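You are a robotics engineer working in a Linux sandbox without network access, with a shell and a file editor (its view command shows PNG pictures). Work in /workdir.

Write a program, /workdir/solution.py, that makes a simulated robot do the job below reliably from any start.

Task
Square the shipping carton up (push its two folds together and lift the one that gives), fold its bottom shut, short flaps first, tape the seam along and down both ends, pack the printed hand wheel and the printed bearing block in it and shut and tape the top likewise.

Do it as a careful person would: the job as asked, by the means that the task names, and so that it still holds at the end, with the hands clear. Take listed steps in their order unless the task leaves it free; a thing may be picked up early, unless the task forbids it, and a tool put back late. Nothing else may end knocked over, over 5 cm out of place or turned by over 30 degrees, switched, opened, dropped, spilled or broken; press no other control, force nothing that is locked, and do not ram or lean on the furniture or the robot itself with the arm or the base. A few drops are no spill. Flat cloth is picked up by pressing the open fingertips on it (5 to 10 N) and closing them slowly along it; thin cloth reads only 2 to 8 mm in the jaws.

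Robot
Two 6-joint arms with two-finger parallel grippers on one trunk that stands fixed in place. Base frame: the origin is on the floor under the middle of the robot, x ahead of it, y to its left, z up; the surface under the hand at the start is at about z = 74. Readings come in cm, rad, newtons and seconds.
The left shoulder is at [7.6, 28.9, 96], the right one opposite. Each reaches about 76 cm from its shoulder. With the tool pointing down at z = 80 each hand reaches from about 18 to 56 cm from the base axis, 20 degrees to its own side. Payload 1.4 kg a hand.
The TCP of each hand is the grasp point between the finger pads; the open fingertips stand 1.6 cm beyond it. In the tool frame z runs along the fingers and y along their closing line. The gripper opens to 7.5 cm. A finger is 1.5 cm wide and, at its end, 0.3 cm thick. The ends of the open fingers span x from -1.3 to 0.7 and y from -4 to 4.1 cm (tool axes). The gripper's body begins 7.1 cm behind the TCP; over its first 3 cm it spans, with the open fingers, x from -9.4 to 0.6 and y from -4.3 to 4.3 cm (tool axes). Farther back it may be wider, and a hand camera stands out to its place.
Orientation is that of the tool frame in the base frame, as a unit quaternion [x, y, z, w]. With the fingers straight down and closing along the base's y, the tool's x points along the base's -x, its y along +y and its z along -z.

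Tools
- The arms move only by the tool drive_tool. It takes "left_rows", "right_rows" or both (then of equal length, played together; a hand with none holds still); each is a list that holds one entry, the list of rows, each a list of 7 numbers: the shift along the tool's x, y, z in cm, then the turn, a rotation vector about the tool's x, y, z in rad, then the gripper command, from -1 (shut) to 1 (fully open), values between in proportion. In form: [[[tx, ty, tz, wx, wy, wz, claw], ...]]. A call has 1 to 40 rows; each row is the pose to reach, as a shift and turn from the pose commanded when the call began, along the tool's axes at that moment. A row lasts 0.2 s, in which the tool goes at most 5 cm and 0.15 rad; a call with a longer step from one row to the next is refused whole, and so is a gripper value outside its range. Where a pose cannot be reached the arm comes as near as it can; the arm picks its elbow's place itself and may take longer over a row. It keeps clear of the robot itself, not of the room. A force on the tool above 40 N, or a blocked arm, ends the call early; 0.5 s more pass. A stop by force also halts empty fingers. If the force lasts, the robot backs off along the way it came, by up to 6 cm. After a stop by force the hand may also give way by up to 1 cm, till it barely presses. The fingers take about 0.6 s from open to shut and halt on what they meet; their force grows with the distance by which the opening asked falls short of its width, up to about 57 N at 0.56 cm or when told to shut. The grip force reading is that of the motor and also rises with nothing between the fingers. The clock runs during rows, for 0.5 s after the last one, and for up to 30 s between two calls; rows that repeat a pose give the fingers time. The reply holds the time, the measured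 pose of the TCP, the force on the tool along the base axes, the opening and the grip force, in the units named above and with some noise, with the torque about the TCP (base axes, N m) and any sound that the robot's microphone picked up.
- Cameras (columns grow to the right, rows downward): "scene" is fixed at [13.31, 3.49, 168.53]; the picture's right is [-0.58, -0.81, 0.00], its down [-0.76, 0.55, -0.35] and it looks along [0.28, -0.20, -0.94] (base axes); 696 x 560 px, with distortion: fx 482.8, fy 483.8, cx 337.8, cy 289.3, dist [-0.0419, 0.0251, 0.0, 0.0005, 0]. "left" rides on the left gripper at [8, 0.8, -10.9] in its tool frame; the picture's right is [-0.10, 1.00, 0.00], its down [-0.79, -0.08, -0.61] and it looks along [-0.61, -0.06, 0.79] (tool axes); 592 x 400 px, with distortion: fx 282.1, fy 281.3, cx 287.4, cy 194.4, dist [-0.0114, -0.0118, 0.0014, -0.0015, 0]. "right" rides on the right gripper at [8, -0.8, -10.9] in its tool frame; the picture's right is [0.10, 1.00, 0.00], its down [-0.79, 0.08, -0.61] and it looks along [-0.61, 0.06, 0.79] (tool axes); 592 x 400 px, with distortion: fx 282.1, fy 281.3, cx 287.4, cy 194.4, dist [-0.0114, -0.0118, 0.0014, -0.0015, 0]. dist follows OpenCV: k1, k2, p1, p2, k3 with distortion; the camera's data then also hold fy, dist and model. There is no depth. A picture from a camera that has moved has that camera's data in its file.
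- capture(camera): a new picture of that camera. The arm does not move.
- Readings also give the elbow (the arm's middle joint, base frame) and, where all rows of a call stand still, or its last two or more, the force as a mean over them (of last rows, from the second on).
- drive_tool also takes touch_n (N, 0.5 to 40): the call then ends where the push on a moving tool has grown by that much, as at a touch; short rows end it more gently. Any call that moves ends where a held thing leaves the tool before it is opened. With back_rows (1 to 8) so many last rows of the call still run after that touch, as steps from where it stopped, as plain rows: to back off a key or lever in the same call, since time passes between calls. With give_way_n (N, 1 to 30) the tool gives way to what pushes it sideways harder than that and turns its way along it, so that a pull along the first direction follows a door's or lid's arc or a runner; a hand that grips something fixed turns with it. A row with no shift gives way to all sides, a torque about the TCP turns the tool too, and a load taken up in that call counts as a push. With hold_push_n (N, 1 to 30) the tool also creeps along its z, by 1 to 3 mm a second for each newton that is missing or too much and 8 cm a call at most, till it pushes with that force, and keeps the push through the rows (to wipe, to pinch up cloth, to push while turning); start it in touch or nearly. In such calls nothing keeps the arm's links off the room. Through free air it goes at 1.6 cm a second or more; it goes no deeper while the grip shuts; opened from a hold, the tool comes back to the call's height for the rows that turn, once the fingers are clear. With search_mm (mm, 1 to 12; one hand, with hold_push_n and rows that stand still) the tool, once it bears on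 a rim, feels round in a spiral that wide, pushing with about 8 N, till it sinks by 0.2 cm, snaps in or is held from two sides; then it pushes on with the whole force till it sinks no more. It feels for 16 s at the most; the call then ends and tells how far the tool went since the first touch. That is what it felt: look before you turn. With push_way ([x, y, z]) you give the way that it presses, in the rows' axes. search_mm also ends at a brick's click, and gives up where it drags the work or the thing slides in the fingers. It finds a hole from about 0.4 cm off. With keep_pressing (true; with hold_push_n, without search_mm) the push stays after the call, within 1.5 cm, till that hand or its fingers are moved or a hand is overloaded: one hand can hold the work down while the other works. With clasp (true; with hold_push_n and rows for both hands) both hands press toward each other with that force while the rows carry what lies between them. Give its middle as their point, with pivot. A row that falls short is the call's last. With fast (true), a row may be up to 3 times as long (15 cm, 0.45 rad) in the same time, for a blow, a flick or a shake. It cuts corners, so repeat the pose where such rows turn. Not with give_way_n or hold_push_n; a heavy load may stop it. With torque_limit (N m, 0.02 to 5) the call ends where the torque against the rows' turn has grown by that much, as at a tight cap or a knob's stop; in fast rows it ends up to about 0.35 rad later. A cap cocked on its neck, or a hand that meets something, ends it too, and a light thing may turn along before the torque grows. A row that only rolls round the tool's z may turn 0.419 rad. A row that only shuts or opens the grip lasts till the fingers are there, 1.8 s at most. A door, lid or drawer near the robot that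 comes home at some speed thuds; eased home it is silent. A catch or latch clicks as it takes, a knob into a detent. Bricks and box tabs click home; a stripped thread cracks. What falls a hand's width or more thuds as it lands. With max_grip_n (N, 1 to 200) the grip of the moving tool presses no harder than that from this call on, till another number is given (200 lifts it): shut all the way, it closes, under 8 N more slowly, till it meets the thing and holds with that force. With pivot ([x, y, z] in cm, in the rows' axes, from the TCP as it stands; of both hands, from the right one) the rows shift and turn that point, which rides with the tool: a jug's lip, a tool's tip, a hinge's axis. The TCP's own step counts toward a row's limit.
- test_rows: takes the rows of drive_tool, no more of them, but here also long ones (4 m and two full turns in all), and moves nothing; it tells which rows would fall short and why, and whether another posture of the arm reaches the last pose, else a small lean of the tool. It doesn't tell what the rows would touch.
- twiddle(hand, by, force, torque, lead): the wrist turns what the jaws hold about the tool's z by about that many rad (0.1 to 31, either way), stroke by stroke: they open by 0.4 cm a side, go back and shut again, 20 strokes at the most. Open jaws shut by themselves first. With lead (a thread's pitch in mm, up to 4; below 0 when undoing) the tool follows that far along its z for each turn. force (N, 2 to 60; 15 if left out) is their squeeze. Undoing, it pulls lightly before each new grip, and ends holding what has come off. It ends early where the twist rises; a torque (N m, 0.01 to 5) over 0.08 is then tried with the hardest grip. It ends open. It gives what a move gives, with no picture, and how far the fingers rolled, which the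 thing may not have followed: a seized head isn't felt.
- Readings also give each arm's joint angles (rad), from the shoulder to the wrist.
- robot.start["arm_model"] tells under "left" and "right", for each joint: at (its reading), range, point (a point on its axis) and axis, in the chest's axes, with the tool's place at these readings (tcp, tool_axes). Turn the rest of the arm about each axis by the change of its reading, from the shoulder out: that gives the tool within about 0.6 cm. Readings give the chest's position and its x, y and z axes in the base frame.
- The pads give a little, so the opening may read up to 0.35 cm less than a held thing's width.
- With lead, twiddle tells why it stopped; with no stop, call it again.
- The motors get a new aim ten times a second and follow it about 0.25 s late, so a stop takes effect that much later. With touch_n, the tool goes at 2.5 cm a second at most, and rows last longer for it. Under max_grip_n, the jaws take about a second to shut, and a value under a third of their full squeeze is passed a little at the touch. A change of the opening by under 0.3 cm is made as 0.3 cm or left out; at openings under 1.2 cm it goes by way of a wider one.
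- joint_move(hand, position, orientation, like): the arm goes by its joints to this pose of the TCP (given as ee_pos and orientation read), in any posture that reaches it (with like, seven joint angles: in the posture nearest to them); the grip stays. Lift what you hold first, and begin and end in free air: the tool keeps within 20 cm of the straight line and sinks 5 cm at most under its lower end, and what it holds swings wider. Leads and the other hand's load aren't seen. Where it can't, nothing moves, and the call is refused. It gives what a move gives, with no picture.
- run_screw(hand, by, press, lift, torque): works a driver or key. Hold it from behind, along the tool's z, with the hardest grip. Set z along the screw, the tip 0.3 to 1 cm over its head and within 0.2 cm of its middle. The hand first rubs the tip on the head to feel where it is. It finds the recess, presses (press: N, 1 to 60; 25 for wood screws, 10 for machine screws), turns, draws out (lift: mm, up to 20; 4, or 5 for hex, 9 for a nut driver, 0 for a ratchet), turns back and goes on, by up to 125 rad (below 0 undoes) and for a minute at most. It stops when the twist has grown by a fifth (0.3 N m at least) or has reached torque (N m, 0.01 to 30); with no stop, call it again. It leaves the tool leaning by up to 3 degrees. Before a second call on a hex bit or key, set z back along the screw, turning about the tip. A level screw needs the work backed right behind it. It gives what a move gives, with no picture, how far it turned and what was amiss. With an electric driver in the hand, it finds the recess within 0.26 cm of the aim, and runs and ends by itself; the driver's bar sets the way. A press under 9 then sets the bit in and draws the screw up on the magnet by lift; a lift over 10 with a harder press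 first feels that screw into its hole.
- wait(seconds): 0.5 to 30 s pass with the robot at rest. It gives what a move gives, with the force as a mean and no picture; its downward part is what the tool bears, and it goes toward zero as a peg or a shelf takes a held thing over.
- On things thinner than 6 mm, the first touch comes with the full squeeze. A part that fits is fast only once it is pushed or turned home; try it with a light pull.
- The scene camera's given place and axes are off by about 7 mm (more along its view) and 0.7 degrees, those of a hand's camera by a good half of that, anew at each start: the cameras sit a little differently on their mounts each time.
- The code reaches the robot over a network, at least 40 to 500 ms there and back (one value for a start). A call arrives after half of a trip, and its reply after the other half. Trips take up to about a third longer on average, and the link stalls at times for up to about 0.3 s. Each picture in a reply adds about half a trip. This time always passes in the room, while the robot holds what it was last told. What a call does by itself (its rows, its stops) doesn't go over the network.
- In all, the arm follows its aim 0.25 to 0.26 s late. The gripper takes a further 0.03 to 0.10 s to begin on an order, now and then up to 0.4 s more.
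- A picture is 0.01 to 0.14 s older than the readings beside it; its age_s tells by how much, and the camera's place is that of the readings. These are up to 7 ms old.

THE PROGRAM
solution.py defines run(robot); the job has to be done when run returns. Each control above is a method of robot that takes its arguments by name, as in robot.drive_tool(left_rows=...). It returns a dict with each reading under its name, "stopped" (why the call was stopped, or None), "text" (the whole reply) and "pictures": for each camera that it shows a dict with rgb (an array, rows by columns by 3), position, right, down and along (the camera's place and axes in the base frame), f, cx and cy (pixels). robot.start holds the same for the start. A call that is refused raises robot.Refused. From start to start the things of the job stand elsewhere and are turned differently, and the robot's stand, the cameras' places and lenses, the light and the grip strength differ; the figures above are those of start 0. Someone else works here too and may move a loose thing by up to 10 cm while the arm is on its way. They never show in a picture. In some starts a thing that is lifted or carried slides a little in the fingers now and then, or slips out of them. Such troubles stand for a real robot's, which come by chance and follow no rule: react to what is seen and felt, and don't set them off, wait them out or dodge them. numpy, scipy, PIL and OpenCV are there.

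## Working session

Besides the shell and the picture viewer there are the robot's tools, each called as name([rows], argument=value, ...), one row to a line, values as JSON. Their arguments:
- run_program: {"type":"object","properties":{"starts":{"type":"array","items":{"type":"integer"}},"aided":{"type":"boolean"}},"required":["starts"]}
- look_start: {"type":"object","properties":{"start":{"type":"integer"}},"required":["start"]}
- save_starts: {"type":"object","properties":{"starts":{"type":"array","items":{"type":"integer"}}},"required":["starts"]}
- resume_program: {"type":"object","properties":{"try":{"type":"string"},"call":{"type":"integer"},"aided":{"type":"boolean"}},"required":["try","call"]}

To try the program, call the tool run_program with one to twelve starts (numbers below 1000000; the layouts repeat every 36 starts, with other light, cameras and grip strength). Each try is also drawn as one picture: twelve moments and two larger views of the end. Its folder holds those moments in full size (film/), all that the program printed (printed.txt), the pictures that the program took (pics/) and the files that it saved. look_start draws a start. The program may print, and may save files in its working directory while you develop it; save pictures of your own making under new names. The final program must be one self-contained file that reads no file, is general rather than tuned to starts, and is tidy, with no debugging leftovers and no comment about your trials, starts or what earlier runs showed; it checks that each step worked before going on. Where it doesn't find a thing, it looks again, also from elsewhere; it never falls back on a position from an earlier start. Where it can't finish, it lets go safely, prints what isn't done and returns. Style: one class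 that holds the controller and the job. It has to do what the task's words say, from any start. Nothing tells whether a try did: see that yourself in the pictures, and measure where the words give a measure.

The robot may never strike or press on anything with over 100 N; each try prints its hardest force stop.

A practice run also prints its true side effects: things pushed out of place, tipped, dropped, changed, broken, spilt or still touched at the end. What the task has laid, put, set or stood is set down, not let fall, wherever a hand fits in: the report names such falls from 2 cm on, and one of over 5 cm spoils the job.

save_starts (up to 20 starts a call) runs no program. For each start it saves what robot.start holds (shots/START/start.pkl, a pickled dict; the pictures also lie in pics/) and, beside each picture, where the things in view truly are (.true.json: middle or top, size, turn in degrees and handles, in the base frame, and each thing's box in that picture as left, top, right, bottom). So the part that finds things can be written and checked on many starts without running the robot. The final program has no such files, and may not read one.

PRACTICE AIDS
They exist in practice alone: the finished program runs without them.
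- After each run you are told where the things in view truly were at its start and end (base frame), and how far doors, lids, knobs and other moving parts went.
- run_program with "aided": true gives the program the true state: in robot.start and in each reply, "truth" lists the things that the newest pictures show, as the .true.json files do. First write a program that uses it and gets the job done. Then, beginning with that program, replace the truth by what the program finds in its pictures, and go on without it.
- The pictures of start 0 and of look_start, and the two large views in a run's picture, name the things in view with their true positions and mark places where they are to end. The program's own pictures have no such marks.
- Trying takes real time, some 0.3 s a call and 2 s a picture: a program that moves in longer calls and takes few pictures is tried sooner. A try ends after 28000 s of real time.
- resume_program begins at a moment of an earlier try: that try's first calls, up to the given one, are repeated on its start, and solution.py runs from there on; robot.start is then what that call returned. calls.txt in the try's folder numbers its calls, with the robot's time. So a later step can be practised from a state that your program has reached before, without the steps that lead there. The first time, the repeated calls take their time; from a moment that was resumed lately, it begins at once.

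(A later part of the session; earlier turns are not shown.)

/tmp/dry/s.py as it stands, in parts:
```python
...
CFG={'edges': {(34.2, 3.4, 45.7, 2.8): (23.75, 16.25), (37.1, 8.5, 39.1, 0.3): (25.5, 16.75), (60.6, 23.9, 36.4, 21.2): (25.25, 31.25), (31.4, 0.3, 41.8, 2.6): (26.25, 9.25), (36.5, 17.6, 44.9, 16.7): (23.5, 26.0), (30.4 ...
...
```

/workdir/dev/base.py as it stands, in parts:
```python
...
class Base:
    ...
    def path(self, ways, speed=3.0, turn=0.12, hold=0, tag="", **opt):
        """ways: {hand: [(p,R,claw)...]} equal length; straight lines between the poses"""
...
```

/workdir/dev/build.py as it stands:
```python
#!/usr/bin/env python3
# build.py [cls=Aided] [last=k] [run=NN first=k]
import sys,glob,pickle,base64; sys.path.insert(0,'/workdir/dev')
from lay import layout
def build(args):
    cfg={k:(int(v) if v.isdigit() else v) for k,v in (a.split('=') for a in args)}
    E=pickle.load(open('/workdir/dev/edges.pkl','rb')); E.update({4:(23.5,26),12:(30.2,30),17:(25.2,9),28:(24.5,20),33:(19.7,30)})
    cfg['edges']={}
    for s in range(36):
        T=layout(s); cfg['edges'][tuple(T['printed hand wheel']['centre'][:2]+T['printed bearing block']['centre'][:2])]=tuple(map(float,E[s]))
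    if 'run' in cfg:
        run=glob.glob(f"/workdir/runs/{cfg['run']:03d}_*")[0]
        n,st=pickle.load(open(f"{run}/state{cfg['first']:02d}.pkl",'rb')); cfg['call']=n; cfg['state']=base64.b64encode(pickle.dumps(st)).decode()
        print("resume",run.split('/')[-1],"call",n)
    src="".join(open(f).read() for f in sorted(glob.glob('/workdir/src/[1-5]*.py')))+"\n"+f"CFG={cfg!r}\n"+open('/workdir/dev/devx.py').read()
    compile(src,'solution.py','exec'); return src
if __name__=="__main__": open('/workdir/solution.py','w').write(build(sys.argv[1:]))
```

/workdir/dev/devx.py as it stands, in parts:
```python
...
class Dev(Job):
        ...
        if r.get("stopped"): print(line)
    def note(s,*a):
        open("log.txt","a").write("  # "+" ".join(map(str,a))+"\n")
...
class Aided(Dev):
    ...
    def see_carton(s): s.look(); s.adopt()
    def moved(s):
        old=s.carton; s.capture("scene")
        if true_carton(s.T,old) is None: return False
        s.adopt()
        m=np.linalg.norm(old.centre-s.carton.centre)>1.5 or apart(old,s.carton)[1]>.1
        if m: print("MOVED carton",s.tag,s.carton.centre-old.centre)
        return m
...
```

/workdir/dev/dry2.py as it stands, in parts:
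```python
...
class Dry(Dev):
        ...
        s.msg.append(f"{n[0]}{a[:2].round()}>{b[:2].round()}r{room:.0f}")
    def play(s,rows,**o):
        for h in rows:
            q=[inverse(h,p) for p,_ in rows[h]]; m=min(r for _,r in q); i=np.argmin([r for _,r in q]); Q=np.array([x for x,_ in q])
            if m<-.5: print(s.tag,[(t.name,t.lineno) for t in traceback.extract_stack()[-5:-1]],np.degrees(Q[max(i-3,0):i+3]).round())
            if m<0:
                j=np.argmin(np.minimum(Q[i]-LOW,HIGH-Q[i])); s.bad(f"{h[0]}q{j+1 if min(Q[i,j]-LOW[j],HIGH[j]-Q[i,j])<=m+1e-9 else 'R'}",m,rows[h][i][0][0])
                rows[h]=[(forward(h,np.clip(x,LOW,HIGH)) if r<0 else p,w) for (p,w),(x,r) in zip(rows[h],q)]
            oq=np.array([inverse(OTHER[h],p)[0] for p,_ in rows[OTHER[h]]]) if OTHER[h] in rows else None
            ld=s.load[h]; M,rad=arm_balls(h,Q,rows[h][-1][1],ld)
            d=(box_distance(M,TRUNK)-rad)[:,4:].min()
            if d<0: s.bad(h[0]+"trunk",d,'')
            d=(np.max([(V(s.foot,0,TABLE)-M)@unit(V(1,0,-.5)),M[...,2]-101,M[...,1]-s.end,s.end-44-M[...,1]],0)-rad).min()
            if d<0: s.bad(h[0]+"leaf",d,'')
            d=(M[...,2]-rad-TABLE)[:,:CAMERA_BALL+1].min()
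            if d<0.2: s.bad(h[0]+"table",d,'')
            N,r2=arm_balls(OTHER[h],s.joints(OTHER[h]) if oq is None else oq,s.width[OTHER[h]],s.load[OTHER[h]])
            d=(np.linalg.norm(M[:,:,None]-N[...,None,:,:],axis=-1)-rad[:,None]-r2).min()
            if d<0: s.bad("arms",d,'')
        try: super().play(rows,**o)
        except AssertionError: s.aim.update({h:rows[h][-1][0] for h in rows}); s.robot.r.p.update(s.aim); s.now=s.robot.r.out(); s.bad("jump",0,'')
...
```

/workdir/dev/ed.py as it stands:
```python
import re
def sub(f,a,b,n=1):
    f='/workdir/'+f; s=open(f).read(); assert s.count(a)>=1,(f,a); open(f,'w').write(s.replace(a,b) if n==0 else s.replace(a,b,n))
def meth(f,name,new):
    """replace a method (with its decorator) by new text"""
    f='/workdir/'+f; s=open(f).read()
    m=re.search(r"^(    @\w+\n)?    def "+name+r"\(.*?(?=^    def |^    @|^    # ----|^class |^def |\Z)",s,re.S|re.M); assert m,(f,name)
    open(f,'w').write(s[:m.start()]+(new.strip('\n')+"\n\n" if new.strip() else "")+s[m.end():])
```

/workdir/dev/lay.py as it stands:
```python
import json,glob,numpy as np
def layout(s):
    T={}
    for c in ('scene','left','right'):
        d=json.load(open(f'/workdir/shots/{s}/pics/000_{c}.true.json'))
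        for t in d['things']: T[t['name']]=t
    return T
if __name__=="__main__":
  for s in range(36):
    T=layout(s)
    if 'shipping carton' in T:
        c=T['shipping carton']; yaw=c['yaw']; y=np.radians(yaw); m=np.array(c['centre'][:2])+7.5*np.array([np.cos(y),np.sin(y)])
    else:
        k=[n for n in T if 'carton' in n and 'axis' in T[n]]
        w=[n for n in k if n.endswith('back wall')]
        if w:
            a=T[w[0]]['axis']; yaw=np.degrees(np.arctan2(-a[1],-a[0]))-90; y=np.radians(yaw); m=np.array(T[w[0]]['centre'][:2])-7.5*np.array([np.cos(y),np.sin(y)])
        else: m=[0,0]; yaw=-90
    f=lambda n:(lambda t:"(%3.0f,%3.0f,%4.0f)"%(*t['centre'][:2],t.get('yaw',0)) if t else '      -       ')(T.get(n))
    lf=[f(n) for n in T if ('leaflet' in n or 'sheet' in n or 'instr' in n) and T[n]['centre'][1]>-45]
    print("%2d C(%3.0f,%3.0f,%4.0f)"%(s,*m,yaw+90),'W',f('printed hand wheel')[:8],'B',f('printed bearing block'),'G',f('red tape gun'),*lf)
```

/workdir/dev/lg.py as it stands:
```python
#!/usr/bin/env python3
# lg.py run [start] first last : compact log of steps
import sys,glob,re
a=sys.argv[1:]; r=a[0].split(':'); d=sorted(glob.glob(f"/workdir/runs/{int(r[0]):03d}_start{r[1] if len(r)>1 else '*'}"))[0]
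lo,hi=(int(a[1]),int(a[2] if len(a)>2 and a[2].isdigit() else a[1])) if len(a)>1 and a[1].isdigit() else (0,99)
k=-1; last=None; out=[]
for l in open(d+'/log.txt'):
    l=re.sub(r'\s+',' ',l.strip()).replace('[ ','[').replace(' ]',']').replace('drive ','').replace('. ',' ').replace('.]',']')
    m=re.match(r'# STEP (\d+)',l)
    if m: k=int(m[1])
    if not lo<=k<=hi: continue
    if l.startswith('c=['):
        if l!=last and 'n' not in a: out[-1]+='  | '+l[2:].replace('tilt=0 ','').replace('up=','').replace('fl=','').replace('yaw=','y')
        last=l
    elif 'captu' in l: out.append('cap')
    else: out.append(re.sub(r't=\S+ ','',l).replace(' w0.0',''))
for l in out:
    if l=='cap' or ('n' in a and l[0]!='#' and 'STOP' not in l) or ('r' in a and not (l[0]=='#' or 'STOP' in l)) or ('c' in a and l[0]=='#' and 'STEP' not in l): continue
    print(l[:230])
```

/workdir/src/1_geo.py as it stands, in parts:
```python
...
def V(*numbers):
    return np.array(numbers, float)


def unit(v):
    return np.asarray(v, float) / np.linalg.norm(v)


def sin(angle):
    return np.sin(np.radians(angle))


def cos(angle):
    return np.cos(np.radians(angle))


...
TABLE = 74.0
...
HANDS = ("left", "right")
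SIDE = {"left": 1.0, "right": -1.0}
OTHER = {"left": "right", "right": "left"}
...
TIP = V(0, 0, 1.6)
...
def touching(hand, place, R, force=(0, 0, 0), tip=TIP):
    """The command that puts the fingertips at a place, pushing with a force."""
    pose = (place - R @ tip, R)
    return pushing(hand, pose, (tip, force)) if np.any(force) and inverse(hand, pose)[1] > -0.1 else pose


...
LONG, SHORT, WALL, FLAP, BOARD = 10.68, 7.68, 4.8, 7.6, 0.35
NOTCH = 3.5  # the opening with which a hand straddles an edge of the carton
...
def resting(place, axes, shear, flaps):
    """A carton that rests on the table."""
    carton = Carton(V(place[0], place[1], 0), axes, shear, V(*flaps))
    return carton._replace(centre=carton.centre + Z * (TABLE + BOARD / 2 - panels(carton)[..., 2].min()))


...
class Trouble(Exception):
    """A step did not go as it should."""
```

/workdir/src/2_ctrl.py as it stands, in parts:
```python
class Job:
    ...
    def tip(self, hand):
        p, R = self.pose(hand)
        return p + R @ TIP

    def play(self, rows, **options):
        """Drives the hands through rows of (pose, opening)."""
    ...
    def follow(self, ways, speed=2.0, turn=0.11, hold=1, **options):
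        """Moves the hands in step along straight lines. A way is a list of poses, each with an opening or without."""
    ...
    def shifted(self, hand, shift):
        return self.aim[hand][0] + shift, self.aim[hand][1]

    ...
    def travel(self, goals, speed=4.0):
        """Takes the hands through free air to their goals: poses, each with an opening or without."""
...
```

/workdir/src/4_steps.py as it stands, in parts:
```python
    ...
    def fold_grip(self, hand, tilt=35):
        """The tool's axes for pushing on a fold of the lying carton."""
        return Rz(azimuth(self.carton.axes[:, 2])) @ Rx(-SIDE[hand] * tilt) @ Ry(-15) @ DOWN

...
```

```bash
cd /workdir; python3 - <<'E'
import sys; sys.path.insert(0,'dev')
from ed import *
meth('src/4_steps.py','set_on_table','''
    def at_fold(self, hand, place, force=(0, 0, 0), tilt=35):
        """The command that puts the shut fingertips at a place beside the lying carton."""
        return (*touching(hand, place, self.fold_grip(hand, tilt), force), 0)

    def set_on_table(self, places):
        """Sets the fingertips on the table at these places. Gives the places at which the hands feel it."""
        self.travel({hand: self.at_fold(hand, places[hand] + 4.5 * Z) for hand in places})
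        if self.moved():
            raise Trouble("the carton was moved")
        self.follow({hand: [self.at_fold(hand, places[hand] + up * Z) for up in (1, -0.5)] for hand in places}, speed=0.8)
        return {hand: places[hand] + Z * (self.tip(hand)[2] - TABLE) for hand in places}
''')
meth('src/4_steps.py','outer_finger',''); meth('src/4_steps.py','outer_tip',''); meth('src/4_steps.py','lean_over',''); meth('src/4_steps.py','notch','')
meth('src/4_steps.py','square','''
    def square(self):
        """Opens the carton and bends its creases past square, until they spring back to it."""
        for height in (0.4, 0.55, 0.25, 0.45):
            if self.carton.shear < 30:
                self.open_flat(height)
                self.see_carton()
        spring = 52
        for _ in range(5):
            if self.carton.shear < 30:
                raise Trouble("the carton does not open")
            if abs(self.carton.shear - 90) < 4:
                return
            hand = "right" if self.carton.shear < 90 else "left"
            self.lean_over(hand, 90 + spring)
            self.see_carton()
            spring = np.clip(spring + SIDE[hand] * (self.carton.shear - 90), 25, 68)
        raise Trouble("the carton does not stay square")
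''')
meth('src/4_steps.py','open_flat','''
    def open_flat(self, height):
        """Pushes the two folds together, lifts the right one and carries it over the top."""
        left, middle = self.carton.axes[:, 0], self.carton.centre * V(1, 1, 0) + TABLE * Z
        felt = self.set_on_table({hand: middle + SIDE[hand] * (LONG + SHORT + 2) * left for hand in HANDS})
        stops = {"left": ((0, 0.12), (2.2, 0.12), (2.2, -0.05), (2.2, -0.05)),
                 "right": ((0, height), (1.5, height), (2.2, height), (3.7, height))}
        self.follow({hand: [self.at_fold(hand, felt[hand] + up * Z - SIDE[hand] * way * left) for way, up in stops[hand]]
                     for hand in HANDS}, speed=0.7)
        fold = felt["right"] + height * Z + left * ((self.tip("right") - felt["right"]) @ left)
        corner = felt["left"] - 2.2 * left

        def arc(angle, force, out=0):
            place = fold + 2 * SHORT * left + (2 * SHORT + out) * (Z * sin(angle) - left * cos(angle))
            return self.at_fold("right", place, force * unit(corner - place))
        self.follow({"right": [arc(0, 5), arc(7, 8), arc(10, 14), arc(10, 16), arc(20, 15), arc(32, 12)]}, speed=0.5, hold=2)
        if (self.tip("right") - fold) @ left < 1.5:
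            ways = {"right": [arc(20, 8), arc(3, 3), arc(2, 0, 2), arc(15, 0, 3)]}
        else:
            self.follow({"right": [arc(45, 6), arc(65, 2), arc(85, 2, -0.8), arc(105, 2, -1.2)],
                         "left": [self.at_fold("left", corner, tilt=tilt) for tilt in (35, 40, 48, 48)]}, speed=1, hold=3)
            ways = {"right": [arc(85, 0, -0.8), arc(65, 0), arc(48, 0), arc(42, 0, 4)]}
            self.carton = resting(corner - left * (LONG + 4.4), self.carton.axes, 55, self.carton.flaps)
        self.follow(ways, speed=1, hold=0)
        self.follow({"left": [self.shifted("left", 3 * left + 4 * Z)]}, hold=0)
''')
meth('src/4_steps.py','bend_again','''
    def lean_over(self, hand, end):
        """This hand straddles an upper edge of the lying carton and pushes its wall over to this angle.
        The other hand stays at the far lower corner until the wall has passed upright."""
        other, toward = OTHER[hand], -SIDE[hand] * self.carton.axes[:, 0]
        start = 90 - abs(self.carton.shear - 90)
        middle = self.carton.centre * V(1, 1, 0) + TABLE * Z + toward * SHORT * cos(start)
        hinge = middle - LONG * toward + 0.3 * Z

        def straddle(angle, back=0.0, force=(0, 0, 0)):
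            tilt = np.interp(angle, (90, 140), (35, 20))
            R, edge = self.fold_grip(hand, tilt), hinge + 2 * SHORT * (Z * sin(angle) - toward * cos(angle))
            place = edge + NOTCH * sin(tilt) * (toward * cos(angle) / sin(angle) - Z) - back * R[:, 2]
            return (*touching(hand, place, R, force, TIP + SIDE[hand] * NOTCH / 2 * Y), NOTCH)
        self.travel({hand: straddle(start, 5)})
        corner = self.set_on_table({other: middle + (LONG + 2.2) * toward})[other] - 2 * toward
        self.follow({other: [self.at_fold(other, corner + 2 * toward + 0.2 * Z), self.at_fold(other, corner + 0.2 * Z),
                             self.at_fold(other, corner, tilt=48)]}, speed=0.7, hold=0)
        self.follow({hand: [straddle(start, 1)] + [straddle(angle, -0.2, 2 * toward) for angle in np.linspace(start, 103, 5)]},
                    speed=1, hold=0)
        self.follow({other: [self.at_fold(other, corner + shift, tilt=48) for shift in
                             (4 * toward + 4 * Z, 14.5 * toward + 9 * Z)]}, hold=0)
        self.follow({hand: [straddle(angle, -0.2, -3 * Z) for angle in np.linspace(110, end, 5)]}, speed=0.8, hold=10)
        self.follow({hand: [straddle(angle) for angle in np.linspace(end - 10, 92, 5)] + [straddle(86, 2.5), straddle(78, 6)]},
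                    speed=1, hold=0)
        self.carton = resting(middle, self.carton.axes, 90, self.carton.flaps)
''')
E
python3 dev/build.py run=44 first=3
```

```text
resume 044_start27 call 16
```

resume_program(try="044_start27", call=16, aided=true)

```text
start 27: the program ran to its end; ended at 139 s after 44 calls; force stops 0; side effects: none; picture: runs/048_start27/film.png
truly, at the start (base frame, cm): shipping carton middle [43.2, -5.5, 74.2], turned -90.0 degrees; printed hand wheel middle [33.0, 9.2, 75.5], turned 38.0 degrees; shipping carton inside top [39.0, -5.5, 81.8], turned -90.0 degrees; printed bearing block middle [57.3, 16.7, 75.7], turned 49.0 degrees; shipping carton back bottom flap middle [34.6, -20.5, 75.1], turned to 0.0 degrees (shut 90.0, open 0.0); shipping carton front bottom flap middle [34.6, -5.5, 74.2], turned to 0.0 degrees (shut 90.0, open 0.0); shipping carton left bottom flap middle [35.0, -2.5, 74.8], turned to 0.0 degrees (shut 90.0, open 0.0); shipping carton back wall middle [43.2, -20.5, 75.1], turned to 178.0 degrees (shut 90.0, open 0.0); shipping carton left wall middle [43.2, -2.5, 74.8], turned to 2.0 degrees (shut 90.0, open 0.0); shipping carton back top flap middle [51.8, -20.5, 75.1], turned to 0.0 degrees (shut 90.0, open 0.0); shipping carton front top flap middle [51.8, -5.5, 74.2], turned to 0.0 degrees (shut 90.0, open 0.0); shipping carton left top flap middle [51.4, -2.5, 74.8], turned to 0.0 degrees (shut 90.0, open 0.0); red tape gun middle [46.6, -44.1, 76.9], turned 10.0 degrees
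truly, at the end (base frame, cm): shipping carton middle [43.1, -5.0, 74.2], turned -93.0 degrees; printed hand wheel middle [33.2, 12.2, 75.5], turned 5.0 degrees; shipping carton inside top [38.9, -4.8, 81.8], turned -93.0 degrees; printed bearing block middle [57.3, 16.7, 75.7], turned 49.0 degrees; shipping carton back wall middle [42.4, -18.3, 81.4], turned to 152.7 degrees (shut 90.0, open 0.0); shipping carton back bottom flap middle [33.8, -17.8, 81.4], turned to 0.2 degrees (shut 90.0, open 0.0); shipping carton right wall middle [42.2, -22.2, 77.6], turned to 27.3 degrees (shut 90.0, open 0.0); shipping carton back top flap middle [51.0, -18.7, 81.4], turned to 0.2 degrees (shut 90.0, open 0.0); shipping carton right bottom flap middle [34.0, -21.8, 77.6], turned to 0.0 degrees (shut 90.0, open 0.0); shipping carton right top flap middle [50.4, -22.6, 77.6], turned to -0.0 degrees (shut 90.0, open 0.0); shipping carton left wall middle [43.3, -1.1, 78.0], turned to 27.3 degrees (shut 90.0, open 0.0); shipping carton left bottom flap middle [35.1, -0.6, 78.0], turned to 0.1 degrees (shut 90.0, open 0.0); shipping carton left top flap middle [51.6, -1.5, 78.0], turned to 0.1 degrees (shut 90.0, open 0.0); shipping carton front bottom flap middle [34.5, -4.5, 74.2], turned to 0.2 degrees (shut 90.0, open 0.0); shipping carton front top flap middle [51.7, -5.4, 74.2], turned to 0.0 degrees (shut 90.0, open 0.0); red tape gun middle [47.0, -44.9, 76.9], turned 7.0 degrees
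truly, parts that move: shipping carton back bottom flap turns from 90 (shut) to 0 (open) degrees: 0 at the start, 0 to 0.2 on the way, 0.2 at the end; shipping carton front bottom flap turns from 90 (shut) to 0 (open) degrees: 0 at the start, 0 to 0.2 on the way, 0.2 at the end; shipping carton left bottom flap turns from 90 (shut) to 0 (open) degrees: 0 at the start, 0 to 0.1 on the way, 0.1 at the end; shipping carton back wall turns from 90 (shut) to 0 (open) degrees: 178 at the start, 71.9 to 178 on the way, 152.7 at the end; shipping carton left wall turns from 90 (shut) to 0 (open) degrees: 2 at the start, 2 to 108.1 on the way, 27.3 at the end; shipping carton back top flap turns from 90 (shut) to 0 (open) degrees: 0 at the start, 0 to 0.2 on the way, 0.2 at the end; shipping carton front top flap turns from 90 (shut) to 0 (open) degrees: 0 at the start, 0 to 0.1 on the way, 0 at the end; shipping carton left top flap turns from 90 (shut) to 0 (open) degrees: 0 at the start, 0 to 0.1 on the way, 0.1 at the end
FAIL 3 square call 59: Trouble('the carton does not open') @ square:673
```

```bash
cd /workdir; dev/lg.py 48 3 c | sed 's/ 0 -\?0 [-0]* 0|.*//' 
```

```text
# STEP 3 square
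[17] l7 [43.7 8.6 79.8] F[-2.3 0.4 0.9] r7 [41.7 -33.6 79.7] F[0.4 0.5 1.5]  | [43.1 -12.5 74.7] +b y-3 sh=2
[19] l8 [43.7 8.6 75.7] F[-5.9 9.9 20] r8 [41.5 -33.2 75.4] F[-1 1.7 6.6]
[20] l12 [43.9 6.9 75.9] F[-0.9 3 3.6] r12 [41.9 -31.1 75.5] F[0.8 -5.8 0.1]  | [43.2 -12.4 74.7] +b y-2 tilt=1 sh=2
[21] r29 [41.6 -29.4 84] F[-2.6 -17.3 3.3]  | [43.2 -11.4 78.9] +b y-3 tilt=13 sh=3
[22] r20 [41.5 -33.8 80.7] F[0.3 0.4 -1]  | [42.9 -12.6 74.7] +b y-3 sh=2
[23] l3 [43.9 9.4 79.9] F[4 -1.2 -2.4]
[25] l2 [43.6 8.6 79.8] F[0.6 0.3 0.5] r2 [41.4 -33.9 79.8] F[-0.5 0.2 1.5]
[27] l8 [43.5 8.6 75.8] F[-5.9 12 19.9] r8 [41.5 -33.4 75.3] F[-3.3 0.9 7.9]
[28] l11 [43.5 6.7 76] F[-3.4 3.5 3] r11 [41.7 -31.4 75.5] F[0.2 -8.7 2.7]  | [42.9 -12.6 74.7] +b y-2 tilt=1 sh=2
[29] r29 [41.5 -29.7 83.9] F[-1.1 -17.3 3]  | [43 -11.6 78.9] +b y-2 tilt=13 sh=2
[30] r20 [41.4 -34 80.6] F[0.3 0.8 -0.8]  | [42.8 -12.8 74.7] +b y-2 sh=2
[31] l3 [43.5 9.3 80] F[-0.3 -0.9 -1.7]
[33] l2 [43.1 8.6 79.8] F[2.8 -1 -0.2] r2 [41.5 -34 79.8] F[-1.9 1.1 1.4]
[35] l8 [43.2 8.4 75.7] F[-6.6 12.3 23.3] r8 [41.4 -33.5 75.3] F[-1.1 0.2 6.9]
[36] l11 [43.3 6.4 76] F[-1.2 2.3 3.5] r11 [41.6 -31.6 75.4] F[-0.5 -12 7.8]  | [42.8 -12.9 74.7] +b y-2 sh=2
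[37] r29 [41.5 -29.7 83.7] F[-0.1 -17.9 3.4]  | [43.1 -11.8 78.8] +b y-3 tilt=13 sh=2
[38] r20 [41.5 -34.2 80.4] F[3.5 -2 -1.6]  | [42.9 -14.1 74.7] +b y-3 sh=2
[39] l3 [43.3 9.3 80] F[2.6 -1.4 -1.3]
[41] l2 [43.6 7.1 80] F[-1.9 1 0.6] r2 [41.1 -35.1 79.8] F[0 0.4 1.3]
[43] l8 [43.6 7 75.8] F[-4.4 7.5 14.8] r8 [41.2 -34.6 75.5] F[-6.3 2.6 11.9]
[44] l12 [43.7 5.3 75.9] F[-1.6 4.7 3.4] r12 [41.6 -32.8 75.7] F[0.5 -6.2 -0.5]  | [43 -13.9 74.9] +b y-2 tilt=2 sh=2
[45] r29 [40.6 -28.6 85.5] F[3.3 -7 2.3]  | [42.5 -11.5 79.8] +b y-4 tilt=2 sh=44
[46] l21 [43.9 5.7 75.9] F[-1.2 8 6.7] r21 [42.6 -13.4 90.5] F[-2 -1 3.9]  | [43.3 -4.1 82.1] +b y-3 tilt=3 sh=108
[47] r22 [41.3 -32.2 89] F[-0.3 1.2 0.3]  | [42.7 -12 80] +b y-3 tilt=2 sh=46
[48] l3 [43.8 8.1 79.8] F[2 -0.7 -2.8]  | [42.6 -11.9 79.7] +b y-2 sh=46
cap  | [42.6 -11.9 79.7] +b y-2 sh=46
[50] r3 [40.1 -28 89.3] F[2.5 -0.4 0.9] w3.5
[51] l7 [42.8 7.1 79.7] F[-1.3 0.2 2.1]
[53] l8 [42.8 7 75.7] F[-4.4 11.8 20]
[54] l9 [42.9 5.6 75.9] F[-2.7 1.1 3.2]  | [42.6 -12.3 79.7] +b y-2 sh=45
[55] r22 [42.2 -12.6 89.9] F[-0.9 -0.8 0.8] w3.5  | [42.7 -13 78.6] +b y-2 sh=35
[56] l9 [43.5 19.9 84.7] F[0.1 -0.5 -2.2]
[57] r24 [42 -6 84] F[-1.6 -0.7 1.1] w3.5  | [42.7 -11.7 77.7] +b y-3 sh=27
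[58] r24 [40.2 -22.6 94.1] F[0.4 0.7 -1.3] w3.5  | [42.7 -11.6 77.8] +b y-3 sh=28
```

```bash
cd /workdir; python3 - <<'E'
import sys; sys.path.insert(0,'dev')
from ed import *
sub('src/4_steps.py','''        for height in (0.4, 0.55, 0.25, 0.45):
            if self.carton.shear < 30:
                self.open_flat(height)
                self.see_carton()
        spring = 52
''','''        height, spring = 0.7, 55
        for _ in range(7):
            if self.carton.shear < 30:
                height += 0.17 if self.open_flat(height) == "stiff" else -0.25
                self.see_carton()
''')
sub('src/4_steps.py','''        stops = {"left": ((0, 0.12), (2.2, 0.12), (2.2, -0.05), (2.2, -0.05)),
                 "right": ((0, height), (1.5, height), (2.2, height), (3.7, height))}
        self.follow({hand: [self.at_fold(hand, felt[hand] + up * Z - SIDE[hand] * way * left) for way, up in stops[hand]]
                     for hand in HANDS}, speed=0.7)
        fold = felt["right"] + height * Z + left * ((self.tip("right") - felt["right"]) @ left)
        corner = felt["left"] - 2.2 * left
''','''        corner, fold = felt["left"] - 2.2 * left, felt["right"] + height * Z
        self.follow({"left": [self.at_fold("left", place) for place in (felt["left"] + 0.15 * Z, corner + 0.15 * Z, corner)],
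                     "right": [self.at_fold("right", fold + way * left) for way in (0, 0.3, 0.6)]}, speed=0.7)
        fold[2] += np.clip(fold[2] - self.tip("right")[2], -0.4, 0.4)
        self.follow({"right": [self.at_fold("right", fold + way * left) for way in (0.9, 3.3)]}, speed=0.6)
        fold += left * ((self.tip("right") - fold) @ left)
''')
sub('src/4_steps.py','''        if (self.tip("right") - fold) @ left < 1.5:
            ways''','''        stiff = (self.tip("right") - fold) @ left < 2
        if stiff:
            ways''')
sub('src/4_steps.py','''3 * left + 4 * Z)]}, hold=0)
''','''3 * left + 4 * Z)]}, hold=0)
        return "stiff" if stiff else "gave"
''')
sub('src/4_steps.py','''            place = edge + NOTCH * sin(tilt) * (toward * cos(angle) / sin(angle) - Z) - back * R[:, 2]''','''            place = edge + NOTCH * sin(tilt) * (toward * min(cos(angle) / sin(angle), 0.7) - Z) - back * R[:, 2] - out * toward''')
sub('src/4_steps.py','''def straddle(angle, back=0.0, force=(0, 0, 0)):''','''def straddle(angle, back=0.0, force=(0, 0, 0), out=0.0):''')
sub('src/4_steps.py','''straddle(start, 5)})''','''straddle(start, 5, out=1.5)})''')
sub('src/4_steps.py','''        self.follow({hand: [straddle(start, 1)] + [straddle(angle, -0.2, 2 * toward) for angle in np.linspace(start, 103, 5)]},
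                    speed=1, hold=0)''','''        self.follow({hand: [straddle(start, 0.7, out=1.5)] + [straddle(angle, (85 - angle) / 60, 2 * toward)
                                                              for angle in np.linspace(start, 103, 5)]}, speed=1, hold=0)''')
E
python3 dev/build.py run=44 first=3
```

```text
resume 044_start27 call 16
```

resume_program(try="044_start27", call=16, aided=true)

```text
start 27: the program ran to its end; ended at 285 s after 93 calls; force stops 0; side effects: post carton left bottom is still touched; tape gun is still touched; picture: runs/049_start27/film.png
truly, at the start (base frame, cm): shipping carton middle [43.2, -5.5, 74.2], turned -90.0 degrees; printed hand wheel middle [33.0, 9.2, 75.5], turned 38.0 degrees; shipping carton inside top [39.0, -5.5, 81.8], turned -90.0 degrees; printed bearing block middle [57.3, 16.7, 75.7], turned 49.0 degrees; shipping carton back bottom flap middle [34.6, -20.5, 75.1], turned to 0.0 degrees (shut 90.0, open 0.0); shipping carton front bottom flap middle [34.6, -5.5, 74.2], turned to 0.0 degrees (shut 90.0, open 0.0); shipping carton left bottom flap middle [35.0, -2.5, 74.8], turned to 0.0 degrees (shut 90.0, open 0.0); shipping carton back wall middle [43.2, -20.5, 75.1], turned to 178.0 degrees (shut 90.0, open 0.0); shipping carton left wall middle [43.2, -2.5, 74.8], turned to 2.0 degrees (shut 90.0, open 0.0); shipping carton back top flap middle [51.8, -20.5, 75.1], turned to 0.0 degrees (shut 90.0, open 0.0); shipping carton front top flap middle [51.8, -5.5, 74.2], turned to 0.0 degrees (shut 90.0, open 0.0); shipping carton left top flap middle [51.4, -2.5, 74.8], turned to 0.0 degrees (shut 90.0, open 0.0); red tape gun middle [46.6, -44.1, 76.9], turned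 10.0 degrees
truly, at the end (base frame, cm): shipping carton middle [23.0, -11.0, 86.4], turned -62.0 degrees; printed hand wheel middle [33.2, 12.2, 75.5], turned 5.0 degrees; printed bearing block middle [57.3, 16.7, 75.7], turned 49.0 degrees; shipping carton back wall middle [37.1, -4.9, 86.4], turned to 94.9 degrees (shut 90.0, open 0.0); shipping carton back bottom flap middle [37.2, -4.9, 95.0], turned to -1.5 degrees (shut 90.0, open 0.0); red tape gun middle [51.6, -7.0, 100.3], turned 112.0 degrees; shipping carton left wall middle [25.0, 1.5, 86.4], turned to 85.1 degrees (shut 90.0, open 0.0); shipping carton left bottom flap middle [25.1, 1.4, 94.6], turned to 1.9 degrees (shut 90.0, open 0.0); shipping carton front bottom flap middle [23.4, -10.8, 95.0], turned to 7.3 degrees (shut 90.0, open 0.0); shipping carton right wall middle [35.1, -17.4, 86.4], turned to 85.1 degrees (shut 90.0, open 0.0); shipping carton right bottom flap middle [35.0, -17.3, 94.6], turned to 1.1 degrees (shut 90.0, open 0.0); shipping carton back top flap middle [37.1, -4.9, 77.8], turned to 0.7 degrees (shut 90.0, open 0.0); shipping carton left top flap middle [25.0, 1.5, 78.2], turned to 0.0 degrees (shut 90.0, open 0.0); shipping carton front top flap middle [23.0, -11.0, 77.8], turned to 0.4 degrees (shut 90.0, open 0.0); shipping carton right top flap middle [35.1, -17.4, 78.2], turned to -0.8 degrees (shut 90.0, open 0.0); carton leaflet middle [76.6, -15.0, 87.3], turned -90.0 degrees
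truly, parts that move: shipping carton back bottom flap turns from 90 (shut) to 0 (open) degrees: 0 at the start, -10.8 to 7.3 on the way, -1.5 at the end; shipping carton front bottom flap turns from 90 (shut) to 0 (open) degrees: 0 at the start, -6.7 to 8.5 on the way, 7.3 at the end; shipping carton left bottom flap turns from 90 (shut) to 0 (open) degrees: 0 at the start, -4.2 to 7.3 on the way, 1.9 at the end; shipping carton back wall turns from 90 (shut) to 0 (open) degrees: 178 at the start, 45 to 178 on the way, 94.9 at the end; shipping carton left wall turns from 90 (shut) to 0 (open) degrees: 2 at the start, 2 to 135 on the way, 85.1 at the end; shipping carton back top flap turns from 90 (shut) to 0 (open) degrees: 0 at the start, -1 to 1.9 on the way, 0.7 at the end; shipping carton front top flap turns from 90 (shut) to 0 (open) degrees: 0 at the start, -12.2 to 2.2 on the way, 0.4 at the end; shipping carton left top flap turns from 90 (shut) to 0 (open) degrees: 0 at the start, 0 to 0 on the way, 0 at the end
FAIL 10 tape call 108: Trouble('the gun does not meet the carton') @ tape:1032 > feel:1158 > feel:995
```

```bash
cd /workdir; dev/lg.py 49 3 10 c | sed 's/|[-0-9 ]*$//' | cut -c1-170
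```

```text
# STEP 3 square
[17] l7 [43.8 8.6 79.9] F[1.2 -0.2 -1.1] r7 [41.8 -33.6 79.8] F[0.3 0.6 1.4]  | [43.1 -12.5 74.7] +b y-3 sh=2 0 -0 - 0
[19] l8 [43.7 8.6 75.8] F[-6 10 19.9] r8 [41.6 -33.3 75.4] F[-2 2.5 6.6]
[20] l9 [43.7 6.5 76.1] F[-0.5 0.4 1.2] r9 [41.5 -33.1 76.3] F[-0.3 0.2 -0.6]  | [43.1 -12.8 74.7] +b y-3 sh=2 0 0 - 0
[21] r7 [41.9 -31.3 75.8] F[1.2 -6.5 1.4]  | [43.1 -12.4 74.8] +b y-2 tilt=1 sh=2 0 0 - 0
[22] r29 [40.8 -27.1 85.5] F[0.2 -6.1 0.3]  | [42.6 -10 79.7] +b y-4 tilt=1 sh=44 0 0 - -0
[23] l21 [44 7.3 75.9] F[-0.1 7.9 7.2] r21 [42.7 -12 90.5] F[1.6 -1.2 3.5]  | [43.5 -2.8 81.8] +b y-3 tilt=1 sh=107 0 0 - 0
[24] r22 [41.6 -30.6 89.2] F[-1.8 1.8 0.1]  | [43 -10.6 79.8] +b y-3 sh=45 0 0 - 0
[25] l3 [43.9 9.7 79.7] F[2.5 -0.9 -2.2]  | [43 -10.7 79.7] +b y-3 sh=45 0 0 - 0
cap  | [43 -10.6 79.7] +b y-3 sh=45 0 0 0 0
[27] r2 [40.1 -29 89.3] F[2.4 -1.4 -0.4] w3.5
[28] l4 [43.5 8.4 79.8] F[-1.5 0 0.8]
[30] l8 [43.5 8.4 75.8] F[-5.6 11.7 20.5]
[31] l9 [43.5 6.7 76] F[-0.1 1.3 2]  | [43 -11 79.6] +b y-3 sh=45 0 0 0 0
[32] r24 [42.5 -11.4 89.9] F[2.3 -0.7 0.1] w3.53  | [43.7 -3.5 81.7] +b y-3 tilt=1 sh=108 0 0 0 0
[33] l9 [44.3 21.2 84.7] F[-1 -1.4 -1.2]  | [43.7 -3.4 81.5] +b y-3 sh=107 0 0 0 0
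[34] r24 [43.6 -3 85.7] F[-4.4 -8 27.3] w3.5  | [44.9 2.1 79.6] +b y-0 sh=135 0 0 0 0
[35] r24 [40.4 -21.4 94.1] F[0.8 0.1 -0.7] w3.5  | [44 -5.3 81.9] +b y-1 sh=88 0 0 0 0
cap  | [44 -5.3 81.9] +b y-1 sh=87 0 0 0 0
# STEP 4 stand up
[37] l10 [30.1 47.9 97] F[2.3 1.6 0]
[38] r23 [29.1 -9.5 91.5] F[-0.8 0.2 2] w5.6
[40] r4 [34 -9.5 90.8] F[-1 -1 0.7] w5.6
[41] r5 [34.1 -9.5 91.1] F[-0.4 -0.3 1.3] w0.31  | [44.2 -5.4 81.9] +b y-2 tilt=1 sh=86 0 0 0 -11
[42] r24 [45.9 -13.8 96.2] F[0.1 0.4 1.4] w0.28  | [39.3 -7.6 86.5] -t y89 tilt=1 sh=75 0 0 0 7
[43] r5 [45.7 -13.9 96.2] F[-3.3 -1.7 -1.6] w4.51  | [39.1 -7.7 86.4] -t y88 sh=76 0 0 0 1
[44] r5 [42.3 -13.9 100.8] F[2.6 2.5 1.9] w4.51  | [38.8 -7.7 86.4] -t y88 sh=75 0 0 0 1
[45] r14 [48 -29.9 97.9] F[1.5 -0.6 0.7] w4.51  | [38.8 -7.7 86.4] -t y88 sh=75 0 0 0 1
# STEP 5 turn
[47] r15 [31 -11.2 102.1] F[-0.3 0.9 0.4] w4.9  | [38.8 -7.7 86.4] -t y88 sh=75 0 0 0 1
cap  | [38.8 -7.7 86.4] -t y88 sh=75 0 0 0 1
[49] r5 [30.9 -9.3 97.6] F[-1 -2.2 -1.5] w4.9
[50] r5 [30.9 -9.3 97.6] F[0 -0.7 0.1] w0.28  | [38.5 -7.7 86.4] -t y87 sh=76 0 2 0 1
[51] r12 [31.2 -11.9 97.6] F[1.5 1 1.2] w0.28  | [38.5 -9.8 86.4] -t y90 sh=76 0 2 0 1
[52] r5 [31.2 -12 97.6] F[-1 -1 -0.9] w4.93  | [38.5 -9.8 86.4] -t y90 sh=76 0 1 0 1
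[53] r4 [31.5 -13.9 101.7] F[-2.5 -0.1 -0.8] w4.93
[54] r21 [29.2 -36.4 98.1] F[0.1 0.1 0.8] w4.93  | [38.5 -9.8 86.4] -t y90 sh=76 0 1 0 1
cap  | [38.5 -9.8 86.4] -t y89 sh=76 0 1 0 1
# STEP 6 fold short
[56] l20 [38.6 6.1 97.9] F[0 0.1 0] w1.51 r20 [38.2 -25.7 97.7] F[-0.2 -0.3 1] w1.54
[58] l25 [37.8 -0.3 90.3] F[-1.1 2.9 18] w1.48 r25 [38.1 -18 90.3] F[-2.6 -2.9 22.6] w1.6  | [37.8 -10 86.3] -t y147 tilt=2 sh=13 7 -7 3 -2
[59] wait t=146.1
[60] l14 [38.5 1.9 98.4] F[5.5 -2.1 0.9] w1.51 r14 [38.1 -21.4 98.3] F[-2.2 1 -2.1] w1.54  | [37.2 -6.6 86.6] -t y149 tilt=2 sh=46 1 -1 1 -0
[61] l17 [46.7 19.2 98] F[-0.6 0.5 -1.1] w1.51 r17 [29.9 -30 98] F[-0.4 -0.9 0.3] w1.54  | [37.4 -6.2 86.4] -t y149 sh=46 1 -1 1 -0
# STEP 7 turn back
[63] l10 [30.1 48.1 97] F[1.4 1.3 0.9] w1.51
[64] r8 [30 -10.7 102] F[-0.1 0.1 0.7] w4.93
[66] r5 [32.2 -10.8 97.6] F[0.3 0 0.3] w4.93  | [37.8 -6.3 86.4] -t y146 sh=58 -2 8 1 -0
[67] r5 [31.6 -11.8 97.5] F[-2.3 -1.4 0.5] w0.28  | [36.4 -7.9 86.5] -t y149 tilt=1 sh=59 -2 4 1 -0
[68] r12 [34.4 -16.7 97.6] F[0.2 1.8 3.4] w0.28  | [38 -11.5 86.7] -t y160 tilt=2 sh=59 -2 4 1 -0
[69] r5 [34.6 -16.6 97.5] F[-1.4 -1.1 -0.5] w4.84  | [37.9 -11.7 86.4] -t y160 sh=59 -2 7 1 -0
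[70] r4 [32.7 -15.7 101.7] F[-0.8 -1.1 -1.9] w4.84
[71] r12 [29.9 -29.9 98.1] F[-1.8 -0.2 -0.1] w4.84  | [37.9 -11.6 86.4] -t y160 sh=59 -2 7 1 -0
# STEP 8 fold long
[73] l22 [42 0.6 98.3] F[-4.2 1.1 -2.2] w1.51 r22 [33.6 -23.8 98.2] F[1.4 -0.1 0.5] w1.46
[75] l17 [39.3 -6.1 91.5] F[2.3 -1.6 1.8] w1.51 r17 [35.5 -16.5 92] F[0.6 -3.3 6.9] w1.46  | [39.3 -12.8 86.4] -t y160 sh=25 -4 6 0 1
[76] wait t=209.0  | [39.2 -12.8 86.4] -t y160 tilt=1 sh=26 -4 6 0 1
[77] l10 [41.2 -2.4 98.4] F[-4 1.5 -2.1] w1.51 r10 [34.5 -21 98.4] F[1.7 1 -0.9] w1.46  | [38.7 -10.2 86.4] -t y158 sh=44 -2 6 0 1
[78] l21 [46.5 19.1 86.1] F[-1.8 1 0.6] w1.51
# STEP 9 ready gun
[80] r15 [40.4 -47.1 84.5] F[0.7 -0.7 0.4] w6.52  | [38.7 -10.1 86.4] -t y158 sh=44 -2 - 0 1
cap  | [38.7 -10.1 86.4] -t y158 sh=44 -2 - - 1
[82] r8 [40.5 -47.3 76.5] F[-1 0 0] w6.52
[83] r5 [40.5 -47.4 76.5] F[-0.2 0.5 2.4] w2.18
[84] r8 [35.5 -47.1 78.4] F[4 -1.4 -5.7] w2.18  | [38.7 -10.1 86.4] -t y158 sh=44 -2 - - 1
[85] r4 [35.3 -47.1 76.5] F[2.8 -0.7 5.7] w2.18
[86] r5 [35.3 -47.2 76.6] F[1 0.6 -1.3] w3.78
[87] r4 [35.3 -47.1 84.2] F[-1.6 1.1 -0.2] w3.78  | [38.7 -10.1 86.4] -t y158 sh=44 -2 - - 1
# STEP 10 tape
[88] l11 [30 48.1 97] F[1.1 0.2 0.2] w1.51  | [38.7 -10.3 86.4] -t y159 sh=44 - 6 0 -
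[89] r29 [34.8 -47.3 84.4] F[-0.2 0.9 1] w6.47
[91] r8 [35.3 -46.7 76.4] F[-0.4 -0.5 0.1] w6.47  | [38.7 -10.3 86.4] -t y159 sh=44 - 6 0 -
[92] r5 [35.3 -46.7 76.4] F[0.7 -1 1.5] w2.18
[93] r7 [35.6 -46.5 83.6] F[0.6 -0.2 -6.2] w2.18  | [38.7 -10.3 86.4] -t y159 sh=44 - 6 0 -
[94] l19 [35.4 -8.6 100.3] F[-0.9 1.7 -0.3] w7.5  | [38.6 -9.8 86.4] -t y158 sh=47 -2 6 0 1
cap  | [38.6 -9.8 86.4] -t y158 sh=47 -2 6 0 1
[96] l14 [32.8 -5.2 90.1] F[-0.5 -0.2 0.5] w4.98  | [31.8 -9.5 86.4] -t y116 sh=60 -2 7 0 -2
[97] r40 [45.1 -34.5 107.3] F[2.6 -3.3 -1.9] w2.18
[98] r10 [42.9 -25.4 109.5] F[2 -1.9 -3.1] w2.18  | [31.3 -8.2 86.4] -t y119 sh=61 -1 7 0 -2
[99] r5 [43.8 -22.6 110.2] F[2.2 -2.8 -3.2] w2.18  | [31.8 -7.4 86.5] -t y127 tilt=1 sh=66 -0 7 0 -2
[100] r4 [43.5 -20.8 110.2] F[2.7 -3 -2.1] w2.18  | [32.1 -7 86.4] -t y130 sh=67 -0 7 0 -2
[101] r4 [43 -19.1 109.8] F[4.6 -3 -2.6] w2.18  | [32.1 -6.8 86.4] -t y131 sh=74 1 7 1 -2
[102] r9 [39.8 -23.9 108.7] F[-1.1 1.3 -5.7] w2.18  | [30 -7.9 86.4] -t y118 sh=85 2 7 1 -2
[103] r5 [48.9 -26.9 108.3] F[-4.7 4 -5.7] w2.18
[104] r12 [54.5 -11.9 107] F[-1.8 -1 -4.4] w2.18
[105] r2 [55.4 -12.3 107.2] F[-6 0.5 -6.5] w2.18
[106] r7 [51.8 -10.9 106.2] F[3.6 0.7 -4.1] w2.18
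[107] r3 [50.4 -10 106.5] F[1.3 -0.2 -4.8] w2.18
[108] r3 [49.1 -9.3 106.7] F[2.9 0.6 -3.9] w2.18
```

```bash
cd /workdir; python3 - <<'E'
import sys; sys.path.insert(0,'dev')
from ed import *
sub('dev/devx.py',"    def note(s,*a):","""    def play(s,rows,**o):
        c=CFG.get("chunk")
        if not c or "travel" in [t.name for t in traceback.extract_stack()[-3:]]: return super().play(rows,**o)
        for i in range(0,max(map(len,rows.values())),c): super().play({h:r[i:i+c] for h,r in rows.items()},**o)
    def note(s,*a):""")
E
python3 dev/build.py run=49 first=6 last=6 chunk=2
```

```text
resume 049_start27 call 55
```

resume_program(try="049_start27", call=55, aided=true)

```text
start 27: the program ran to its end; ended at 158 s after 21 calls; force stops 0; side effects: post carton front bottom is still touched; post carton left bottom is still touched; post carton right bottom is still touched; picture: runs/050_start27/film.png
truly, at the start (base frame, cm): shipping carton middle [43.2, -5.5, 74.2], turned -90.0 degrees; printed hand wheel middle [33.0, 9.2, 75.5], turned 38.0 degrees; shipping carton inside top [39.0, -5.5, 81.8], turned -90.0 degrees; printed bearing block middle [57.3, 16.7, 75.7], turned 49.0 degrees; shipping carton back bottom flap middle [34.6, -20.5, 75.1], turned to 0.0 degrees (shut 90.0, open 0.0); shipping carton front bottom flap middle [34.6, -5.5, 74.2], turned to 0.0 degrees (shut 90.0, open 0.0); shipping carton left bottom flap middle [35.0, -2.5, 74.8], turned to 0.0 degrees (shut 90.0, open 0.0); shipping carton back wall middle [43.2, -20.5, 75.1], turned to 178.0 degrees (shut 90.0, open 0.0); shipping carton left wall middle [43.2, -2.5, 74.8], turned to 2.0 degrees (shut 90.0, open 0.0); shipping carton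 back top flap middle [51.8, -20.5, 75.1], turned to 0.0 degrees (shut 90.0, open 0.0); shipping carton front top flap middle [51.8, -5.5, 74.2], turned to 0.0 degrees (shut 90.0, open 0.0); shipping carton left top flap middle [51.4, -2.5, 74.8], turned to 0.0 degrees (shut 90.0, open 0.0); red tape gun middle [46.6, -44.1, 76.9], turned 10.0 degrees
truly, at the end (base frame, cm): shipping carton middle [31.4, -8.0, 88.5], turned -44.0 degrees; printed hand wheel middle [33.2, 12.2, 75.5], turned 5.0 degrees; shipping carton inside top [37.0, -2.8, 92.9], turned -44.0 degrees; printed bearing block middle [57.3, 16.7, 75.7], turned 49.0 degrees; shipping carton left bottom flap middle [31.4, -4.1, 97.1], turned to 3.9 degrees (shut 90.0, open 0.0); shipping carton right bottom flap middle [46.4, -18.5, 95.1], turned to 4.8 degrees (shut 90.0, open 0.0); shipping carton back bottom flap middle [46.1, -13.9, 95.9], turned to -3.5 degrees (shut 90.0, open 0.0); shipping carton left wall middle [31.1, -3.2, 88.9], turned to 21.9 degrees (shut 90.0, open 0.0); shipping carton front bottom flap middle [31.4, -9.1, 97.1], turned to -9.0 degrees (shut 90.0, open 0.0); shipping carton right wall middle [45.9, -18.2, 86.9], turned to 21.9 degrees (shut 90.0, open 0.0); shipping carton back wall middle [45.5, -13.4, 87.3], turned to 158.2 degrees (shut 90.0, open 0.0); shipping carton left top flap middle [30.6, -2.5, 80.7], turned to 0.0 degrees (shut 90.0, open 0.0); shipping carton right top flap middle [45.4, -17.5, 78.7], turned to -1.5 degrees (shut 90.0, open 0.0); shipping carton front top flap middle [30.4, -7.8, 80.0], turned to -12.2 degrees (shut 90.0, open 0.0); shipping carton back top flap middle [45.1, -12.6, 78.7], turned to -1.6 degrees (shut 90.0, open 0.0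); red tape gun middle [46.7, -44.4, 76.9], turned 9.0 degrees
truly, parts that move: shipping carton back bottom flap turns from 90 (shut) to 0 (open) degrees: 0 at the start, -10.8 to 7.3 on the way, -3.5 at the end; shipping carton front bottom flap turns from 90 (shut) to 0 (open) degrees: 0 at the start, -9 to 2.2 on the way, -9 at the end; shipping carton left bottom flap turns from 90 (shut) to 0 (open) degrees: 0 at the start, 0 to 6.9 on the way, 3.9 at the end; shipping carton back wall turns from 90 (shut) to 0 (open) degrees: 178 at the start, 45 to 178 on the way, 158.2 at the end; shipping carton left wall turns from 90 (shut) to 0 (open) degrees: 2 at the start, 2 to 135 on the way, 21.9 at the end; shipping carton back top flap turns from 90 (shut) to 0 (open) degrees: 0 at the start, -3.7 to 4.1 on the way, -1.6 at the end; shipping carton front top flap turns from 90 (shut) to 0 (open) degrees: 0 at the start, -26.3 to 2.2 on the way, -12.2 at the end; shipping carton left top flap turns from 90 (shut) to 0 (open) degrees: 0 at the start, 0 to 0 on the way, 0 at the end
[75] drive t=158.3 l2 [38.6 -2.4 94.1] F[ 2.4 -0.5  0.7] w1.51 r2 [ 38.3 -17.5  93.9] F[ 2.7 -0.1 -0.1] w1.51  STOP stopped in row 2 (right hand): the held thing left the tool; the commanded pose is now the measured one
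        c=[ 38.5 -10.7  87.9] up=-t yaw=135 tilt=6 sh=22 fl=4 -9 5 -4|0 -12 -2 -2
FAIL 6 fold short call 75: Trouble('stopped in row 2 (right hand): the held thing left the tool; the commanded pose is now the measured one') @ <lambda>:1071 > fold:847 > follow:305 > play:1145 > play:292
```

```bash
cd /workdir; dev/lg.py 50 c | sed 's/|[-0-9 ]*$//' | cut -c1-170|head -14
```

```text
# STEP 6 fold short
[56] l20 [38.6 6.1 97.8] F[1.7 -1 -0.1] w1.51 r20 [38.2 -25.6 97.7] F[-1.6 1.2 -0.3] w1.54  | [38.5 -9.8 86.4] -t y89 sh=76 0 1 0 1
[58] l2 [38.5 4.6 97.9] F[-2.8 0.2 -0.6] w1.51 r2 [38.1 -24.2 97.8] F[3.5 -0.7 -0.4] w1.54
[59] l2 [38.5 3.2 98] F[-2.9 1.5 -0.7] w1.51 r2 [38.1 -22.6 97.9] F[1.4 -0.9 1.1] w1.54  | [38.1 -10.1 86.4] -t y91 sh=76 0 1 0 1
[60] l2 [38.5 1.8 98] F[-1.8 2.6 -0.3] w1.51 r2 [38.1 -21.3 97.9] F[-0.4 -2.1 -0.6] w1.54  | [38.6 -10.2 86.4] -t y110 sh=67 5 1 5 1
[61] l2 [38.4 0.1 97.6] F[-0.9 3 -0.8] w1.51 r2 [38 -19.6 97.5] F[1.7 -2.4 0.2] w1.54  | [38.5 -10.3 86.4] -t y126 sh=50 4 -1 5 -1
[62] l2 [38.4 -1.1 97] F[-2.9 3.6 -2] w1.51 r2 [38 -18.4 96.8] F[4 -2.7 1.9] w1.54  | [39.1 -10.7 86.4] -t y134 sh=41 3 -1 2 -1
[63] l2 [38.4 -1.8 95.9] F[-1.9 2.8 -0.8] w1.51 r2 [38.1 -17.3 96.3] F[-0.2 -1.3 3.6] w1.54  | [39 -10.7 86.4] -t y136 sh=36 3 -2 2 -1
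[64] l2 [38.4 -2.2 94.7] F[-0.3 3 1.8] w1.51 r2 [38.3 -16.7 95.1] F[-1 -2.6 6.1] w1.51  | [39.2 -10.6 86.4] -t y137 sh=29 4 -6 2 -0
[65] l2 [38.3 -2.1 93.3] F[-1.1 3.1 3.5] w1.51 r2 [38.7 -16.1 94.3] F[-2.3 -3.6 12.9] w1.54  | [39.3 -10.6 86.4] -t y138 sh=24 6 -7 3 -2
[66] l2 [38.3 -1.4 92.1] F[-3.1 5 3.8] w1.48 r2 [38.9 -16.1 93.4] F[-3.6 -2.2 19.3] w1.57  | [39.5 -10.5 86.4] -t y139 tilt=1 sh=21 7 -8 4 -3
[67] l2 [38.3 -1.3 91.8] F[-3.7 5.4 13.7] w1.51 r2 [38.9 -16.3 92.6] F[-2.7 -3.6 22.4] w1.62  | [39.5 -10.6 86.3] -t y139 tilt=1 sh=19 7 -8 5 -3
[68] l2 [38.4 -1 91.3] F[-2.2 5.4 17.2] w1.48 r2 [39.1 -16.4 92] F[-7.6 -4.2 27.8] w1.62  | [39.7 -10.4 86.2] -t y139 tilt=4 sh=16 6 -8 6 -5
[69] l2 [38.4 -0.3 90.6] F[-4.2 6.5 21.7] w1.48 r2 [39.2 -16.6 91.5] F[-7.9 -2.5 34.8] w1.65  | [39.6 -10.3 86.2] -t y139 tilt=6 sh=14 5 -6 8 -8
```

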